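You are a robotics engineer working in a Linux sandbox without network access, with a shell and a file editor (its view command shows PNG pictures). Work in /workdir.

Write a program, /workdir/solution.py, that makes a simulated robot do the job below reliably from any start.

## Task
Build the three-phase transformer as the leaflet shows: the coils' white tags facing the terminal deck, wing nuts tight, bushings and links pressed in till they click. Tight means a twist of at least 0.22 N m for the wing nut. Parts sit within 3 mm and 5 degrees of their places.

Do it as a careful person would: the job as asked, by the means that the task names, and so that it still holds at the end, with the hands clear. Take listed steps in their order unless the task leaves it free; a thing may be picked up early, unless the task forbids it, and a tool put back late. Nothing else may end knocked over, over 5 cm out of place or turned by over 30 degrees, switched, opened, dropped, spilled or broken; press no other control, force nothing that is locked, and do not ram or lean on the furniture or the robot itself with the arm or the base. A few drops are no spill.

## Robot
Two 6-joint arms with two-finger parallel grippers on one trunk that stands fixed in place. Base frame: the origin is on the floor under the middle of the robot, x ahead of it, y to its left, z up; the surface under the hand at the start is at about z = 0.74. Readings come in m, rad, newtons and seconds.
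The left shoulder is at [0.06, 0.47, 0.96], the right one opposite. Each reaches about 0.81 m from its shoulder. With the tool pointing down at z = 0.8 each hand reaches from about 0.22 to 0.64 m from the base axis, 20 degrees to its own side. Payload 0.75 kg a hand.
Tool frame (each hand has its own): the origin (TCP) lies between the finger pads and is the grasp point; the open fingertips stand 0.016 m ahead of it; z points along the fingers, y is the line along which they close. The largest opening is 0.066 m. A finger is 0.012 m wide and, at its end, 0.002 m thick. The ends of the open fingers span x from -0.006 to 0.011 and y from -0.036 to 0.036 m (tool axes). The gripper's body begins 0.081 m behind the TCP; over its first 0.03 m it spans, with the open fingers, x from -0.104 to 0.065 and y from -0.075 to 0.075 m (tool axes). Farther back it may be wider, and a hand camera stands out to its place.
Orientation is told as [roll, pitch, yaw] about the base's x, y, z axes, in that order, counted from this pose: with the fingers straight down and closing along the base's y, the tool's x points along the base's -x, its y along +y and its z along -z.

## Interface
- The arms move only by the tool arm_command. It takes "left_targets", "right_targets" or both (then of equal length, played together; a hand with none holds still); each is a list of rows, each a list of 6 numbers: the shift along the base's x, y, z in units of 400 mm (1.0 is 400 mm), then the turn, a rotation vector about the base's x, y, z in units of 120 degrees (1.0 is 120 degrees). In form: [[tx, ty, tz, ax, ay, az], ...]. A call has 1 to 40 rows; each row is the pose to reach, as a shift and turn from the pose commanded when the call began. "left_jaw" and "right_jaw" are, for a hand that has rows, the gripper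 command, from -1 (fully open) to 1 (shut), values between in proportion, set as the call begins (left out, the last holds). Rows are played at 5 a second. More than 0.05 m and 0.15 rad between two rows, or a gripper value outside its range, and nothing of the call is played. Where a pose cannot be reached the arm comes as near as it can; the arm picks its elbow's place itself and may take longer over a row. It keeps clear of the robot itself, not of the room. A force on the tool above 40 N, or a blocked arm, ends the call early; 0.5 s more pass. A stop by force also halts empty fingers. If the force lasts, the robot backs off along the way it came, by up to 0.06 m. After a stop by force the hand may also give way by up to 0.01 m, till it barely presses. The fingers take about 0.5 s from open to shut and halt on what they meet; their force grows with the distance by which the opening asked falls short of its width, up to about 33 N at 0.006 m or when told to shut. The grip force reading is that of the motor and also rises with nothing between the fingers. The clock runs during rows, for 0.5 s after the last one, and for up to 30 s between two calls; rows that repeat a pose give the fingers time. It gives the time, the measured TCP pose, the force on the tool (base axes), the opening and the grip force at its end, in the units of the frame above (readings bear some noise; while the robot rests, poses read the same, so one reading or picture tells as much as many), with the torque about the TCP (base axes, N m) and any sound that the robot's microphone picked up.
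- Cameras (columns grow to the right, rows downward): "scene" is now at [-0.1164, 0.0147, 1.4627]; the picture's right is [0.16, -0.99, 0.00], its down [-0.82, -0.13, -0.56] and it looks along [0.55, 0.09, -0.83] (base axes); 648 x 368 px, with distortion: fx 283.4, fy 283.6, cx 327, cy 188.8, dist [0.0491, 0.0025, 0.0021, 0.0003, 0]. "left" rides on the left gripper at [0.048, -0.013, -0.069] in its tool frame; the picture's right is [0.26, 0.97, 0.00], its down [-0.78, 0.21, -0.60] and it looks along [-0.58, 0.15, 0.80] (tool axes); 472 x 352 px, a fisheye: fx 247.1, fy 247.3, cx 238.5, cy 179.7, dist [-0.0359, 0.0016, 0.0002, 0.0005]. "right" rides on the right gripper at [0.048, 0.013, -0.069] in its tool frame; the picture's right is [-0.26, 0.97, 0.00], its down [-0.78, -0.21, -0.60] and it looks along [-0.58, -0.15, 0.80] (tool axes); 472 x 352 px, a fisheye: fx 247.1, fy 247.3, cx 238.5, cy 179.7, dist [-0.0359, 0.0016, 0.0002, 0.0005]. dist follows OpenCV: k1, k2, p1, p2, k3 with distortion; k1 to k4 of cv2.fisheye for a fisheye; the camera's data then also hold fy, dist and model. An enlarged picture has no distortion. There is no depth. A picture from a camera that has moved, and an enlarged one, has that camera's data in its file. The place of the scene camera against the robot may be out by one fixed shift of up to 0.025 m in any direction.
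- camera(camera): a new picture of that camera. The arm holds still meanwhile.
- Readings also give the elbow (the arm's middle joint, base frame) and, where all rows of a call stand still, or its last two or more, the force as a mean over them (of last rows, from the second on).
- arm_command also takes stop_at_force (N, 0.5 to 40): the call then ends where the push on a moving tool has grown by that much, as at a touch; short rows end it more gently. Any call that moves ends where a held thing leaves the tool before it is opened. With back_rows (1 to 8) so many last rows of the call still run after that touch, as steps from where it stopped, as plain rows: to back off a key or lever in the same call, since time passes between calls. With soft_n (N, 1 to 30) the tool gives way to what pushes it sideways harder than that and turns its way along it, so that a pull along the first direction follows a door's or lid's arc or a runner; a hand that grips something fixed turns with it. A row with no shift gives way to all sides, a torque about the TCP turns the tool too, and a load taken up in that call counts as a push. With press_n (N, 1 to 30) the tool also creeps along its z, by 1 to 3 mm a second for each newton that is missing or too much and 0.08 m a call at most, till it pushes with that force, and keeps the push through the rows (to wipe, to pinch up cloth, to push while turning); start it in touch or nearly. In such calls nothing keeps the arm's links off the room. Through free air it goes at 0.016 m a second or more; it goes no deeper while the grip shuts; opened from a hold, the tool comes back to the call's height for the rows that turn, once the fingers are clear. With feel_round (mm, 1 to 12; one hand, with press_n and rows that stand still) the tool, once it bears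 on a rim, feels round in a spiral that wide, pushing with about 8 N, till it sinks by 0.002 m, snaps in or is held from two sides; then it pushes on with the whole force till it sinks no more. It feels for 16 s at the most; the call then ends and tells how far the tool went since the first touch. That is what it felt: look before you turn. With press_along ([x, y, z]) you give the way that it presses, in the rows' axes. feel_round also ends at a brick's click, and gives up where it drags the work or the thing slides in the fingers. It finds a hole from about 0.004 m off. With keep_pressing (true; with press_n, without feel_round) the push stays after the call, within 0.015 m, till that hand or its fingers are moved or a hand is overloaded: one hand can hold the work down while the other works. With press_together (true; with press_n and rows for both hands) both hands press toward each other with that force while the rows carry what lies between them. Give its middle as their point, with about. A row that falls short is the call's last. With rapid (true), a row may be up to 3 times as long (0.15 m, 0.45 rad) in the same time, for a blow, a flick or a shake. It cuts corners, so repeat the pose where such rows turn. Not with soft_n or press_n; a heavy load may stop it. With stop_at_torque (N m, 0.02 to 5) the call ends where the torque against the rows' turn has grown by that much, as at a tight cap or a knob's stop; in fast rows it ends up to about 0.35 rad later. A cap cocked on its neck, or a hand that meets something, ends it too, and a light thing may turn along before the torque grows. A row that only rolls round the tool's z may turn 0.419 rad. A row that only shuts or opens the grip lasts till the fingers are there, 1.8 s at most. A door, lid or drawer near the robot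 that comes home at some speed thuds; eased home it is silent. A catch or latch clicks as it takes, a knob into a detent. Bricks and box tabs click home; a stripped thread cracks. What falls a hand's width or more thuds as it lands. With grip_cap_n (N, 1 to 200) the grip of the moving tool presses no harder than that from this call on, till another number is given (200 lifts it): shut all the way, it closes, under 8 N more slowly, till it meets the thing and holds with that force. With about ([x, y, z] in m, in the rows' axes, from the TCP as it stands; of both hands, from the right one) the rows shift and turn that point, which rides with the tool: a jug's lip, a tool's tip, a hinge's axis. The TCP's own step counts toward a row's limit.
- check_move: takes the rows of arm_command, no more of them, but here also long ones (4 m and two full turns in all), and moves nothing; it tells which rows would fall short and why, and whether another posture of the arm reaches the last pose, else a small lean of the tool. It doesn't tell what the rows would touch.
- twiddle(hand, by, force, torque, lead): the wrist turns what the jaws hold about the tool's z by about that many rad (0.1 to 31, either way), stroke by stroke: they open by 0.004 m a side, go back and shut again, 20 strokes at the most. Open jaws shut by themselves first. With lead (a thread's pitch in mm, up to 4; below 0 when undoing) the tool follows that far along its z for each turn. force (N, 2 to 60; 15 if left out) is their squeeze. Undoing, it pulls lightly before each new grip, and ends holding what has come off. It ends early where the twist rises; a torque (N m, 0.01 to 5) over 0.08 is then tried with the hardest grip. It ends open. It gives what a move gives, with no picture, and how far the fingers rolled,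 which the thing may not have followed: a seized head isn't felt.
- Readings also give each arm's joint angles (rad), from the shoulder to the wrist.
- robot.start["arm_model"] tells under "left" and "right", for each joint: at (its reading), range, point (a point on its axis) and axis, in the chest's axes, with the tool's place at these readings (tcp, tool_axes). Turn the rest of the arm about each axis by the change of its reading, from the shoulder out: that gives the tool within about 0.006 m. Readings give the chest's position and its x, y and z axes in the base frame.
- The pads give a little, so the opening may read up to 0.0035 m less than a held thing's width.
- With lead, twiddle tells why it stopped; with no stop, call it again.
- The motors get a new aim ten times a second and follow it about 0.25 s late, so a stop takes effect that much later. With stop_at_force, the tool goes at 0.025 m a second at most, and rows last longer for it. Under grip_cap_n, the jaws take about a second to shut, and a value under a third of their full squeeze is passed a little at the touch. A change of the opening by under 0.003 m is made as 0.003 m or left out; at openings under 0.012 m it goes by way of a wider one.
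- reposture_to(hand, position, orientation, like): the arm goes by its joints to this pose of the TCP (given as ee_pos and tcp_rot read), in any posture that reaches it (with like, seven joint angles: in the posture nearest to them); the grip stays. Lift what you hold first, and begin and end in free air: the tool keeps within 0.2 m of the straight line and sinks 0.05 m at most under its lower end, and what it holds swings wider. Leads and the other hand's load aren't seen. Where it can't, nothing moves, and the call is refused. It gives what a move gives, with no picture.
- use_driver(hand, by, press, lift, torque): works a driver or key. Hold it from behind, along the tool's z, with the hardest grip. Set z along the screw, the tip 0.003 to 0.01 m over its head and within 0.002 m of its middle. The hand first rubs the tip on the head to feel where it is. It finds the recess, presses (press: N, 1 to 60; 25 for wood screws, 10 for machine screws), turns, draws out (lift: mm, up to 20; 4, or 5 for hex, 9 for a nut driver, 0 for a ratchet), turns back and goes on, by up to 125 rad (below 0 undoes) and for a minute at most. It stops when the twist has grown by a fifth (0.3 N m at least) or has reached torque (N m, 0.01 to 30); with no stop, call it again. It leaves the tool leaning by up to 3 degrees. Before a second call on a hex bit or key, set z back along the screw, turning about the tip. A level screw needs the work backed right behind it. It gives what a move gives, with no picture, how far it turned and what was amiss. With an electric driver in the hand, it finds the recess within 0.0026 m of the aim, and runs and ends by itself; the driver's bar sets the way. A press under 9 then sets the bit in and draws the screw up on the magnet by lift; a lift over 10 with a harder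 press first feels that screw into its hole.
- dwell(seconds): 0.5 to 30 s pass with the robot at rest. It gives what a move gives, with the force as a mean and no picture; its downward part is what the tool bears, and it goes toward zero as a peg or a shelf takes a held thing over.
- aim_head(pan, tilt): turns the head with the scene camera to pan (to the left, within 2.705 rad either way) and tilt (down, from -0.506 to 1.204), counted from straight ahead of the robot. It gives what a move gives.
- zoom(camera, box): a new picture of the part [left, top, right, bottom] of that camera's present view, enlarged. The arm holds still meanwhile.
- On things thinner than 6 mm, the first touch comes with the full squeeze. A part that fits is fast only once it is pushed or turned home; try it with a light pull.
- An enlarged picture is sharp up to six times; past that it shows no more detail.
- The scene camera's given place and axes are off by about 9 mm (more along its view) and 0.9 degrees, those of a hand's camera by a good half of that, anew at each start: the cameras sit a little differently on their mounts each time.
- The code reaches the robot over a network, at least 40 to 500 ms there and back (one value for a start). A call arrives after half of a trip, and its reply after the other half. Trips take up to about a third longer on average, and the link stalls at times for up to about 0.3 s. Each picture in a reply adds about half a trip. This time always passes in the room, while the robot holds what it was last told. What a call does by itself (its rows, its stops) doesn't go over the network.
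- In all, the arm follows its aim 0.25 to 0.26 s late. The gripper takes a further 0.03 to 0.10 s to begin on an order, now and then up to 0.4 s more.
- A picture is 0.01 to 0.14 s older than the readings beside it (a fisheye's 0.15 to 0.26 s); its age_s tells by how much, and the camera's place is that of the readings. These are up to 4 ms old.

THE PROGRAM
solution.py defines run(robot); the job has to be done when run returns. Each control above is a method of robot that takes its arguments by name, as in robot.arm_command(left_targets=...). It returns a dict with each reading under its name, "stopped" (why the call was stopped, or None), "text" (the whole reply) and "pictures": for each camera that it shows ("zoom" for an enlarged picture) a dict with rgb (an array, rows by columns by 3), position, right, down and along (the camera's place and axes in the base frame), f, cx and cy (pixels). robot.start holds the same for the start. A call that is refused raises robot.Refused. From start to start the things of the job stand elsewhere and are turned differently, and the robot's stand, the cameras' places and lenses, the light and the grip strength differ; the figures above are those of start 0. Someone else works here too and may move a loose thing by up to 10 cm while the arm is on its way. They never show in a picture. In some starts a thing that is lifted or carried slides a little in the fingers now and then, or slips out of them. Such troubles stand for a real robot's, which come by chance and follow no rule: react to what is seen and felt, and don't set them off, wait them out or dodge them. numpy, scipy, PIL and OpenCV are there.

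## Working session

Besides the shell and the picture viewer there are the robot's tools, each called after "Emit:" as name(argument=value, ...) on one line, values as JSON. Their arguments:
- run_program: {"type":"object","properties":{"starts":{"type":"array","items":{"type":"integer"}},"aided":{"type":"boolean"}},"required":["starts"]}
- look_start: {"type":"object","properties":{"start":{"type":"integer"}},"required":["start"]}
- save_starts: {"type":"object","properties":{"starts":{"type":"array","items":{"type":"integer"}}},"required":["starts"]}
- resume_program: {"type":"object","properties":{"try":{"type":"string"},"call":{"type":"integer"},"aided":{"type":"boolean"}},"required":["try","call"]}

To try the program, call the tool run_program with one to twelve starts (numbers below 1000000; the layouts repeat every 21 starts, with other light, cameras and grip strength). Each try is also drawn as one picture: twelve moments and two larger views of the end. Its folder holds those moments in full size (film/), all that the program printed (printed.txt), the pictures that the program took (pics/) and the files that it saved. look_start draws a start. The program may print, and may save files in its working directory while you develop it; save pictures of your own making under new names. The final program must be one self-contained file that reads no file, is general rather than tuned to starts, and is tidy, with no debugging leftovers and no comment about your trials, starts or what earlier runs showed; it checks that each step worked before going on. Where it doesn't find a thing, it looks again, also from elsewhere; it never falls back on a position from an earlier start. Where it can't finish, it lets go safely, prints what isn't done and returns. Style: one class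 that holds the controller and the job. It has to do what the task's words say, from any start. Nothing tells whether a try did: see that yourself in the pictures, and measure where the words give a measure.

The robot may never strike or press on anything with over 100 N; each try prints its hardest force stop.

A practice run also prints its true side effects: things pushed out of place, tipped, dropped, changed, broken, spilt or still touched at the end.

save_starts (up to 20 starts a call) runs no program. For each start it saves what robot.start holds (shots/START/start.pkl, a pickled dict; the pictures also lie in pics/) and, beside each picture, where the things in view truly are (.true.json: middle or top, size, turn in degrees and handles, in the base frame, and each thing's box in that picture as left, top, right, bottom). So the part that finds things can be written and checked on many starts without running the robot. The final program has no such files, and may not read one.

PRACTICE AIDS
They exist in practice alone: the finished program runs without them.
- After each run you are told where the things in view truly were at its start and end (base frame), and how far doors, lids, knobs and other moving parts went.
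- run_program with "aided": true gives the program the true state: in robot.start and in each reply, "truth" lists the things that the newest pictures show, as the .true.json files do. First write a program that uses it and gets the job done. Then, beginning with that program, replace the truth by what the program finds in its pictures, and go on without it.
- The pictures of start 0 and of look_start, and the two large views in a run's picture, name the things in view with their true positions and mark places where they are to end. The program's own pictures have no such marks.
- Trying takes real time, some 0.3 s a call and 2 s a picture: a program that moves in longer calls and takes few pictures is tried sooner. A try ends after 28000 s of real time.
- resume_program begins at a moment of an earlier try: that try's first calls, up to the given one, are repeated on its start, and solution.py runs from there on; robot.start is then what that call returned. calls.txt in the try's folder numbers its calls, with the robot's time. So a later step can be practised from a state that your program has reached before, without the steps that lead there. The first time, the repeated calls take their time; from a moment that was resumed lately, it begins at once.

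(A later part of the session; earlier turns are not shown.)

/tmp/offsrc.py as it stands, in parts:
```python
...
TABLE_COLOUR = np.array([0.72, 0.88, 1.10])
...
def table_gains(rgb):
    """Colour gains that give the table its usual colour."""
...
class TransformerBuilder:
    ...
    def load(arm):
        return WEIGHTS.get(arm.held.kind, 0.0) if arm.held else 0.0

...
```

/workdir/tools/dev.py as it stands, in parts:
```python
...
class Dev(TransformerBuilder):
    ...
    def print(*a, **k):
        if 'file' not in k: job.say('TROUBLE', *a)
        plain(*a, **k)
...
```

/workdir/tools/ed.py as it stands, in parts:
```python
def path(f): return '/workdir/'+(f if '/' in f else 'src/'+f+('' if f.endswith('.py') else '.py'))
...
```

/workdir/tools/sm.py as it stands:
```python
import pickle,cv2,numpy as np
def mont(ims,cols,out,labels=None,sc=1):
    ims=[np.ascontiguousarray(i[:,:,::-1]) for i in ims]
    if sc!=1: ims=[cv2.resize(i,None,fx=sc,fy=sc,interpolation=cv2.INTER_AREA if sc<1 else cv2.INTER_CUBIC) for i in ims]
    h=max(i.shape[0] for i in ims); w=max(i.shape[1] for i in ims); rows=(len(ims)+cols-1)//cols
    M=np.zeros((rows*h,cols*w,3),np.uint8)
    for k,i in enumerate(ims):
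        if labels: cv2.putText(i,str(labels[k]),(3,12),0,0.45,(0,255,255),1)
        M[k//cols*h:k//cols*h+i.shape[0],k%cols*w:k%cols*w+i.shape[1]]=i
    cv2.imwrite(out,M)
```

View /workdir/v/t0.png

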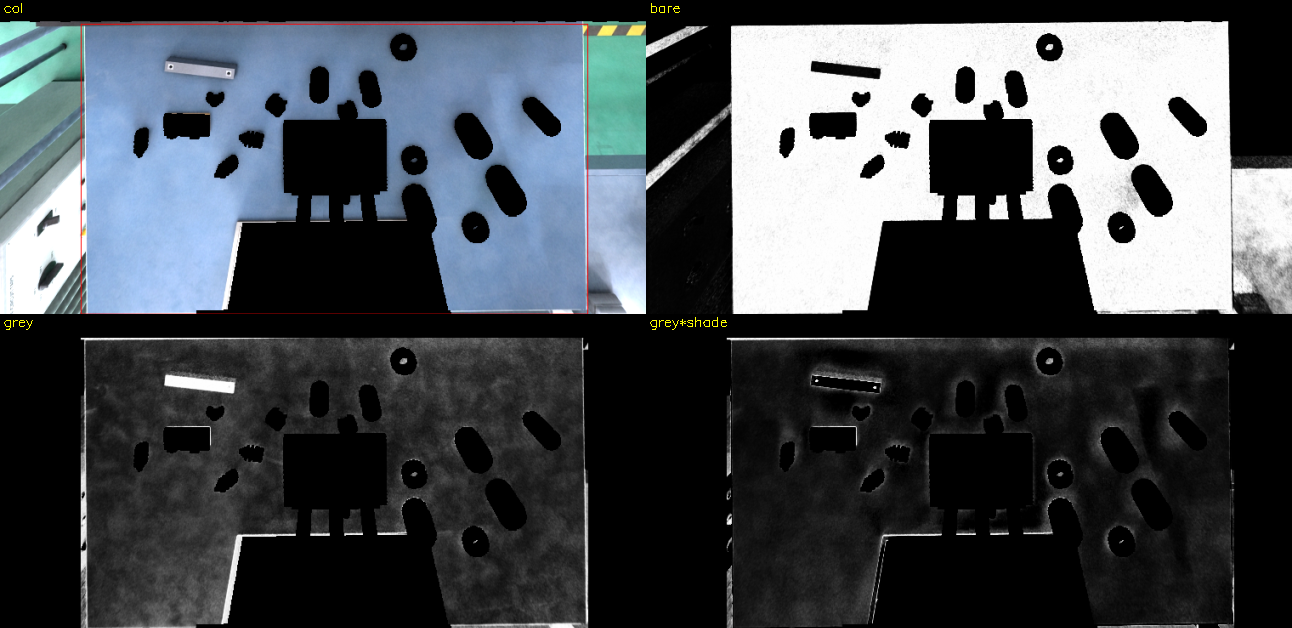

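```bash
cd /workdir/tools
cat > s13.py <<'E'
from off import *
import glob,re
for d in sorted(glob.glob('/workdir/runs/0[23]*_start*/')):
    if int(d.split('/')[-2][:3])<22 or not os.path.exists(d+'say.txt'): continue
    T=open(d+'say.txt').read().split('\n'); ev=[(i,l) for i,l in enumerate(T) if 'slipped out' in l]
    if not ev: continue
    L=pickle.load(open(d+'log.pkl','rb'))
    for i,l in ev:
        n=int(l[1:].split()[0]); mv=[x for x in T[:i] if 'MOVE' in x][-1].split(); hand=mv[5]; r=L[n-1]['reply']
        nxt=[x.split('] ',1)[1][:60] for x in T[i+1:] if 'MOVE' in x or 'SEARCH' in x][:1]
        print(d.split('/')[-2],n,mv[4],mv[6],(np.array(r.get(hand+'_ee_pos',[0,0,0]))*1000).round(),r.get('heard') or '',nxt)
E
python s13.py | cut -c1-200; ls -d ../runs/0[23]*_start* | awk -F/ '{print $3}' | awk -F_ '$1>=22' | wc -l
```

```text
022_start8 201 inner seat [349. 284. 830.]  ['MOVE inner left seat d0 L0 3.0 [384. 218. 769.] h-165t45 h-1']
022_start8 222 inner seat [484. 169. 858.]  ['MOVE inner left seat d0 L0 3.1 [459. 255. 758.] h92t35 h-15t']
023_start0 187 inner seat [464. 401. 914.]  ['MOVE inner left seat d30 L0 5.4 [503. 184. 772.] h60t56F h-3']
023_start4 381 yoke rough [ 741. -211.  797.]  ['MOVE bushing right seat d0 L0 2.6 [ 546. -500.  753.] h96t56']
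023_start8 272 yellow seat [494.  83. 914.]  ['MOVE yellow left seat d0 L0 2.9 [403. 217. 769.] h-76t35F h-']
025_start0 313 yellow seat [599. 128. 836.]  ['MOVE yellow left seat d15 L0 5.1 [585. 114. 769.] h-89t55F h']
026_start0 362 yellow seat [606. 124. 912.]  ['MOVE yellow left rough 0.4 [515.  96. 771.] h-34t11F h-64t11']
026_start0 461 red rough [638.  31. 819.]  ['MOVE red left rough 3.9 [639.  16. 770.] h-55t58 h-160t58 [2']
026_start8 282 inner seat [383. 218. 830.]  ['MOVE inner left seat d0 L0 2.5 [386. 218. 772.] h149t34F h-1']
026_start8 364 green seat [406. 370. 831.]  ['MOVE green left seat d0 L0 3.6 [387. 366. 769.] h123t34 h-75']
027_start0 322 yellow seat [524.  44. 947.] thud ['MOVE yellow left rough 0.5 [222. 342. 768.] h130t47F h70t47F']
027_start0 343 yellow rough [368. 159. 825.]  ['MOVE yellow left relay 5.6 [342.  83. 769.] h-10t17F h75t75 ']
031_start9 387 yoke seat [ 414. -527.  806.]  ['MOVE yoke right seat d22 L10 14.2 [ 422. -520.  752.] h116t5']
031_start9 687 nut seat [569. -42. 897.]  ['MOVE nut right seat d0 L0 2.5 [575. -46. 889.] h37t35 h45t35']
031_start9 1060 bushing seat [400.   5. 806.]  ['MOVE bushing right seat d0 L0 2.7 [381.  17. 753.] h-21t36F ']
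032_start10 267 green relay [670. 269. 906.]  ['MOVE green left relay 6.8 [677. 254. 768.] h-47t45F h45t45F ']
033_start14 166 inner relay [517. 173. 839.]  ['MOVE inner left relay 5.1 [516. 175. 772.] h-30t15 h-60t15 [']
033_start15 500 yoke rough [ 587. -390.  792.]  ['MOVE bushing right seat d0 L0 2.6 [ 419. -264.  753.] h-166t']
033_start17 1036 nut seat [ 565. -157.  900.]  ['MOVE bushing right seat d0 L0 2.7 [ 622. -430.  753.] h-57t3']
033_start20 179 inner seat [412.  38. 874.]  ['MOVE inner left seat d0 L0 2.9 [483. 105. 760.] h24t35 h-15t']
033_start20 283 green seat [350.  -4. 833.]  ['MOVE green right seat d0 L0 2.9 [347.  -2. 768.] h129t25 h60']
034_start0 219 bushing relay [ 422. -265.  858.]  []
034_start14 185 bushing rough [ 642. -191.  782.]  ['MOVE red right slide hook 1.9 [ 642. -118.  768.] h60t30 [  ']
036_start35 268 inner seat [552.  17. 972.] thud ['MOVE inner left seat d0 L0 3.0 [634. 186. 772.] h0t45 h-30t4']
036_start36 499 bushing relay [416. 308. 790.]  ['MOVE inner left slide rake 4.7 [653.  31. 772.] h-30t45 [-11']
036_start39 433 yellow relay [596. 188. 901.]  ['MOVE yellow left relay 5.7 [583. 140. 768.] h-60t45F h-150t4']
036_start39 454 yellow relay [572. 143. 836.]  ['MOVE yellow left relay 5.6 [544. 116. 768.] h-62t35 h-150t35']
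036_start39 952 nut seat [ 556. -141.  899.]  ['MOVE nut right rough 1.2 [ 444. -391.  748.] h48t5 h-87t5 [3']
036_start40 915 nut seat [580.  58. 904.]  ['MOVE nut left seat d0 L0 2.7 [575.  33. 884.] h3t45 h-61t45 ']
036_start40 936 nut seat [575.  45. 906.]  ['MOVE nut left seat d0 L0 2.8 [575.  33. 884.] h10t65 h-91t65']
036_start40 1008 nut seat [576.  65. 894.]  ['SEARCH 1 missing []']
036_start42 564 bushing relay [ 300. -244.  789.]  ['MOVE red right slide rake 3.7 [ 640. -150.  768.] h78t45 [ -']
037_start82 67 red rough [625. 147. 851.]  ['MOVE red left slide hook 1.6 [628. 128. 768.] h-30t20 [-34. ']
038_start60 719 yoke seat [ 524. -438.  800.]  ['MOVE yoke right seat d0 L0 4.6 [ 529. -442.  751.] h-80t35 h']
038_start60 1098 nut seat [ 562. -160.  898.]  ['MOVE bushing right seat d0 L0 2.7 [ 355. -528.  753.] h-106t']
63
```

```bash
cd /workdir/tools && cat > s14.py <<'E'
from off import *
import glob
from PIL import Image
rows={}
def gains2(rgb):
    pixels = rgb.reshape(-1, 3) + 1.0
    red, green, blue = pixels.T
    table = pixels[(blue > red * 1.1) & (blue < red * 2.1) & (green > red * 1.02) & (green < blue) & (blue<245)]
    gains = TABLE_COLOUR / np.median(table / table.mean(1, keepdims=True), 0)
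    return gains/gains.mean(),len(table)
for dd in sorted(glob.glob('/workdir/runs/0*_start*/')):
    k=int(dd.split('start')[-1][:-1])
    if k in rows or not os.path.exists(dd+'pics/000_left.png'): continue
    row=[]
    for cam in ('left','right','scene'):
        a=np.array(Image.open(dd+f'pics/000_{cam}.png').convert('RGB')); p=a.reshape(-1,3)+1.0; r,g,b=p.T; t=p[(b>r*1.1)&(b<r*2.1)&(g>r*1.02)&(g<b)]
        row+=[(int(np.median(t[:,1])),table_gains(a).round(2),gains2(a)[0].round(2))]
    rows[k]=row
for c in range(3): print(sorted(r[c][0] for r in rows.values()))
print(rows[56]); print(rows[39])
a=np.array(Image.open('/workdir/runs/038_start56/pics/000_left.png').convert('RGB')); p=a.reshape(-1,3)+1.0; r,g,b=p.T; t=p[(b>r*1.1)&(b<r*2.1)&(g>r*1.02)&(g<b)]
for lo in range(40,250,30):
    u=t[(t[:,1]>lo)&(t[:,1]<=lo+30)]; print(lo,len(u),np.median(u,0),np.median(u/u.mean(1,keepdims=True),0))
E
python s14.py
```

```text
[79, 93, 97, 121, 123, 125, 126, 126, 127, 127, 131, 131, 133, 137, 137, 138, 138, 139, 139, 141, 147, 149, 150, 152, 158, 158, 164, 165, 168, 169, 171, 172, 174, 175, 178, 185, 198, 203]
[89, 93, 97, 97, 102, 106, 108, 112, 116, 118, 123, 130, 130, 131, 133, 134, 135, 135, 136, 136, 139, 139, 140, 143, 143, 148, 151, 153, 154, 155, 155, 158, 159, 162, 164, 177, 182, 198]
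[84, 95, 96, 108, 110, 110, 110, 111, 115, 115, 116, 116, 118, 118, 118, 121, 121, 121, 122, 124, 124, 125, 127, 127, 131, 132, 136, 136, 136, 136, 138, 143, 144, 145, 146, 156, 161, 164]
[(198, array([0.95, 0.97, 1.08]), array([0.88, 0.99, 1.13])), (143, array([0.99, 0.98, 1.03]), array([1.  , 0.98, 1.02])), (132, array([0.86, 1.  , 1.15]), array([0.86, 1.  , 1.15]))]
[(203, array([0.96, 0.98, 1.06]), array([0.96, 0.98, 1.06])), (198, array([0.99, 0.98, 1.03]), array([0.99, 0.98, 1.03])), (122, array([0.93, 0.98, 1.08]), array([0.94, 0.98, 1.08]))]
40 8313 [55. 59. 63.] [0.93  0.995 1.074]
70 24786 [78. 84. 93.] [0.924 0.99  1.086]
100 9196 [102. 111. 122.] [0.924 0.991 1.084]
130 4004 [130. 147. 166.] [0.904 0.99  1.098]
160 9382 [145. 178. 217.] [0.785 0.988 1.228]
190 39178 [162. 207. 254.] [0.781 0.997 1.222]
220 25766 [189. 238. 256.] [0.832 1.045 1.122]
```

```bash
cd /workdir && wc -l src/*.py && cat build.sh
```

```text
    42 src/consts.py
   337 src/control.py
   188 src/finding.py
   116 src/grips.py
   214 src/handling.py
    11 src/head.py
   130 src/job.py
   142 src/kin.py
   116 src/models.py
   183 src/mounting.py
   324 src/planning.py
   178 src/raking.py
   151 src/shapes.py
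   108 src/survey.py
   188 src/vision.py
  2428 total
#!/bin/bash
# build.sh [experiment file]  -> solution.py (dev build if an experiment is given)
cd /workdir
P=""; for f in head kin shapes vision models consts grips finding control survey planning handling raking mounting job; do [ -f src/$f.py ] && P="$P src/$f.py"; done
python - $1 $P <<'F'
import sys
a=sys.argv[1:]; exp=a.pop(0) if not a[0].startswith('src/') else None
out=''
for f in a:
    t=open(f).read().strip('\n')
    out+=('' if not out else '\n\n' if t.startswith('    ') or f.endswith(('kin.py','consts.py')) else '\n\n\n')+t
out+='\n'+(open('tools/dev.py').read()+'\n\n'+open('exp/common.py').read()+'\n\n'+open(exp).read() if exp else '\n\ndef run(robot):\n    TransformerBuilder(robot).build()\n')
compile(out,'solution.py','exec'); open('solution.py','w').write(out)
F
```

```bash
cd /workdir && cat src/head.py src/vision.py
```

```text
from contextlib import suppress
from functools import cache
from itertools import product
from types import SimpleNamespace

import cv2
import numpy as np
from scipy.optimize import least_squares
from scipy.spatial import ConvexHull
from scipy.spatial.transform import Rotation

# ---------------------------------------------------------------- matching shapes to pictures

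TABLE_COLOUR = np.array([0.72, 0.88, 1.10])
# For each paint: its tint, how far that scatters, and the share of it that gloss may leave.
TINTS = {"grey": (-0.01, -0.09, 0.1, 0.3), "steel": (0.0, -0.04, 0.12, 0.3), "white": (0.02, 0.02, 0.1, 0.0),
         "brown": (0.37, 0.3, 0.12, 0.55), "maroon": (0.63, 0.31, 0.15, 0.55), "blue": (-0.26, -0.57, 0.09, 0.8),
         "brass": (0.21, 0.5, 0.12, 0.55), "tan": (0.15, 0.33, 0.09, 0.6), "copper": (0.48, 0.5, 0.12, 0.55),
         "yellow": (0.2, 0.66, 0.12, 0.55), "green": (-0.64, 0.06, 0.14, 0.55), "red": (0.71, 0.31, 0.13, 0.55),
         "dark": (0.04, 0.02, 0.14, 0.55), "table": (-0.13, -0.25, 0.05, 0.75)}
TINT_TABLE = np.array([TINTS[p] for p in PAINTS], np.float32)


def tint(rgb):
    top = rgb.max(-1) + 0.04
    return np.stack([(rgb[..., 0] - rgb[..., 1]) / top, ((rgb[..., 0] + rgb[..., 1]) / 2 - rgb[..., 2]) / top], -1)


def likeness(tints, paint):
    """How well tints fit a paint, from 0 to 1."""
    wanted, spread = TINT_TABLE[paint, :2], TINT_TABLE[paint, 2]
    share = np.clip((tints * wanted).sum(-1) / ((wanted ** 2).sum(-1) + 1e-6), TINT_TABLE[paint, 3], 1.25)
    return np.exp(-0.5 * ((tints - share[..., None] * wanted) ** 2).sum(-1) / spread ** 2)


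def camera_pose(picture):
    left, _, right = np.linalg.svd(np.array([picture["right"], picture["down"], picture["along"]]).T)
    return pose(picture["position"], left @ right)


def frame_box(lens, where, points):
    """The box round these points in the whole picture of a camera with this lens and pose."""
    local = apply(inverse(where), points)
    local[:, 2] = np.maximum(local[:, 2], 0.2 * np.linalg.norm(local, axis=1))
    matrix = np.array([[lens["f"], 0, lens["cx"]], [0, lens["fy"], lens["cy"]], [0, 0, 1]])
    mapping = cv2.fisheye.projectPoints if lens["model"] == "fisheye" else cv2.projectPoints
    pixels = mapping(local[None], np.zeros(3), np.zeros(3), matrix, np.array(lens["dist"], float))[0].reshape(-1, 2)
    size = np.array(lens["rgb"].shape[1::-1])
    return np.r_[np.clip(pixels.min(0), 0, size - 40), np.clip(pixels.max(0), 40, size)]


def table_gains(rgb):
    """Colour gains that give the table its usual colour."""
    pixels = rgb.reshape(-1, 3) + 1.0
    red, green, blue = pixels.T
    table = pixels[(blue > red * 1.1) & (blue < red * 2.1) & (green > red * 1.02) & (green < blue)]
    if len(table) < 500:
        return np.ones(3)
    gains = TABLE_COLOUR / np.median(table / table.mean(1, keepdims=True), 0)
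    return gains / gains.mean()


def make_view(picture, where, gains):
    rgb = (picture["rgb"] / 255.0 * gains).astype(np.float32)
    return SimpleNamespace(rgb=rgb, where=where, f=picture["f"], centre=np.array([picture["cx"], picture["cy"]]) - 0.5,
                           size=np.array(rgb.shape[1::-1]), blurred={})


def smoothed(view, sigma):
    if sigma not in view.blurred:
        view.blurred[sigma] = cv2.GaussianBlur(view.rgb, (0, 0), sigma)
    return view.blurred[sigma]


def project(view, points):
    local = apply(inverse(view.where), points)
    depth = np.maximum(local[..., 2:], 1e-3)
    return local[..., :2] / depth * view.f + view.centre, depth[..., 0]


def sample(image, pixels):
    return cv2.remap(image, np.ascontiguousarray(pixels, np.float32), None, cv2.INTER_LINEAR,
                     borderMode=cv2.BORDER_REPLICATE)


def outline(view, body, where, others=(), most=500):
    """The body's edge points that this view shows, with their normals in the picture, pointing off the paint."""
    rows, eye = body.edges, apply(inverse(where), view.where[:3, 3])
    sight = unit(eye - rows[:, :3])
    first, second = (sight * rows[:, 6:9]).sum(1), (sight * rows[:, 9:12]).sum(1)
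    crease = (rows[:, 17] > 0) & (np.minimum(first, second) > 0.08)
    index = np.nonzero(((first > 0) != (second > 0)) | crease)[0]
    points = apply(where, rows[index, :3])
    pixels, depth = project(view, points)
    inside = (depth > 0.015) & (pixels > 3).all(1) & (pixels < view.size - 4).all(1)
    index, points = index[inside], points[inside]
    for blocker, place, grow in [(body, where, -0.0002)] + list(others):
        free = ~hidden(view.where[:3, 3], points, blocker, place, grow)
        index, points = index[free], points[free]
    if len(index) > most:
        index = index[np.linspace(0, len(index) - 1, most).astype(int)]
    rows, crease, front = rows[index], crease[index], first[index] > 0
    pixels, _ = project(view, apply(where, rows[:, :3]))
    along = unit(project(view, apply(where, rows[:, :3] + 1e-4 * rows[:, 3:6]))[0] - pixels)
    normals = np.column_stack([along[:, 1], -along[:, 0]])
    away = np.where(crease[:, None], -rows[:, 12:15], rows[:, 6:9] + rows[:, 9:12])
    normals *= np.sign(((project(view, apply(where, rows[:, :3] + 1e-4 * away))[0] - pixels) * normals).sum(1))[:, None]
    return SimpleNamespace(index=index, points=rows[:, :3], pixels=pixels, normals=normals, crease=crease,
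                           paint=np.where(front, rows[:, 15], rows[:, 16]).astype(int))


def edge_strength(inner, outer, paint, crease):
    contrast = np.linalg.norm(inner - outer, axis=-1) / (inner.max(-1) + outer.max(-1) + 0.15)
    own = likeness(tint(inner), paint)
    other = np.where(crease, 1, 1 - 0.6 * likeness(tint(outer), paint))
    return contrast / (contrast + 0.12) * (0.1 + 0.9 * own) * other


def find_edges(view, seen, reach):
    """For each outline point: how far along its normal the best edge lies, and how clear that is."""
    steps = np.arange(-reach - 3, reach + 4)
    along = np.column_stack([-seen.normals[:, 1], seen.normals[:, 0]])
    line = seen.pixels[:, None] + steps[:, None] * seen.normals[:, None]
    colours = sum(sample(smoothed(view, 0.7), line + k * along[:, None]) for k in (-1.0, 0.0, 1.0)) / 3
    slope = np.linalg.norm(colours[:, 2:] - colours[:, :-2], axis=2)[:, 1:-1]
    before, here, after = slope[:, :-2], slope[:, 1:-1], slope[:, 2:]
    strength = edge_strength(colours[:, 1:-5], colours[:, 5:-1], seen.paint[:, None], seen.crease[:, None])
    strength = strength * ((here >= before) & (here > after))
    shift = steps[3:-3] + 0.5 * (before - after) / np.minimum(before - 2 * here + after, -1e-6)
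    best = np.argmax(strength * np.exp(-0.5 * (steps[3:-3] / (0.6 * reach)) ** 2), axis=1)
    row = np.arange(len(best))
    return np.where(strength[row, best] > 0, shift[row, best], reach), strength[row, best]


def nudged(where, step, pivot):
    """The pose shifted by step[:3] and turned by step[3:] about the pivot."""
    rotation = turn(step[3:])
    return pose(pivot + step[:3] + rotation @ (where[:3, 3] - pivot), rotation @ where[:3, :3])


def offset(where, origin, pivot):
    """The step that nudges origin to where."""
    return np.r_[apply(where @ inverse(origin), pivot) - pivot, turn_of(where[:3, :3] @ origin[:3, :3].T)]


def belief(shift, angle, axes=np.eye(3)):
    """Information matrix of a pose known to so many mm and degrees along and about these axes."""
    weights = np.r_[np.broadcast_to(np.multiply(shift, MM), 3), np.broadcast_to(np.radians(angle), 3)] ** -2.0
    both = np.kron(np.eye(2), axes)
    return both @ np.diag(weights) @ both.T


def refine(views, body, start, expected, prior, others=(), reaches=(8, 6, 4, 3, 3)):
    """Fit the body's pose to the edges in the views; prior tells how firmly the expected pose is held."""
    where, pivot = start, apply(expected, body.middle)
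    result = SimpleNamespace(where=start, score=0.0, count=0, support=0.0, information=prior)
    for reach in reaches:
        slopes, misses, strengths = [], [], []
        for view in views:
            seen = outline(view, body, where, others)
            if len(seen.index) == 0:
                continue
            miss, strength = find_edges(view, seen, reach)
            points = apply(where, seen.points)
            depth = project(view, points)[1]
            across = np.column_stack([seen.normals * view.f, -(seen.normals * (seen.pixels - view.centre)).sum(1)])
            push = across @ view.where[:3, :3].T / depth[:, None]
            slopes.append(np.column_stack([push, np.cross(points - pivot, push)]))
            misses.append(miss)
            strengths.append(strength)
        if sum(map(len, misses)) < 8:
            return result
        slope, miss, strength = np.vstack(slopes), np.concatenate(misses), np.concatenate(strengths)
        strayed, step = offset(where, expected, pivot), np.zeros(6)
        for scale in (0.7 * reach, 0.4 * reach, 0.25 * reach):
            weight = np.minimum(strength / 0.4, 1) ** 2 / (1 + ((miss - slope @ step) / scale) ** 2) ** 2 * 0.5
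            information = slope.T @ (slope * weight[:, None]) + prior
            step = np.linalg.solve(information, slope.T @ (weight * miss) - prior @ strayed)
        where = nudged(where, step, pivot)
        agree = np.minimum(strength / 0.4, 1) * np.exp(-0.5 * ((miss - slope @ step) / 1.2) ** 2)
        result = SimpleNamespace(where=where, score=agree.mean(), count=len(agree), support=agree.sum(),
                                 information=information)
    return result


def slide(view, body, where, radius, others=(), cells=7):
    """Shift the body across the line of sight, by up to radius, to where its outline fits best."""
    seen = outline(view, body, where, others, most=150)
    if len(seen.index) < 8:
        return where, 0.0
    depth = np.median(project(view, apply(where, seen.points))[1])
    cell = max(1.0, round(radius * view.f / depth / cells))
    grid = np.array(list(product(np.arange(-cells, cells + 1) * cell, repeat=2)))
    image = smoothed(view, min(0.5 * cell + 0.3, 3.3))
    spots, side = seen.pixels[:, None] + grid, (0.6 * cell + 1) * seen.normals[:, None]
    strength = edge_strength(sample(image, spots - side), sample(image, spots + side), seen.paint[:, None],
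                             seen.crease[:, None]).mean(0)
    best = np.argmax(strength * (1 - 0.05 * (grid ** 2).sum(1) / (cells * cell) ** 2))
    return pose(view.where[:3, :2] @ grid[best] * depth / view.f) @ where, strength[best]
```

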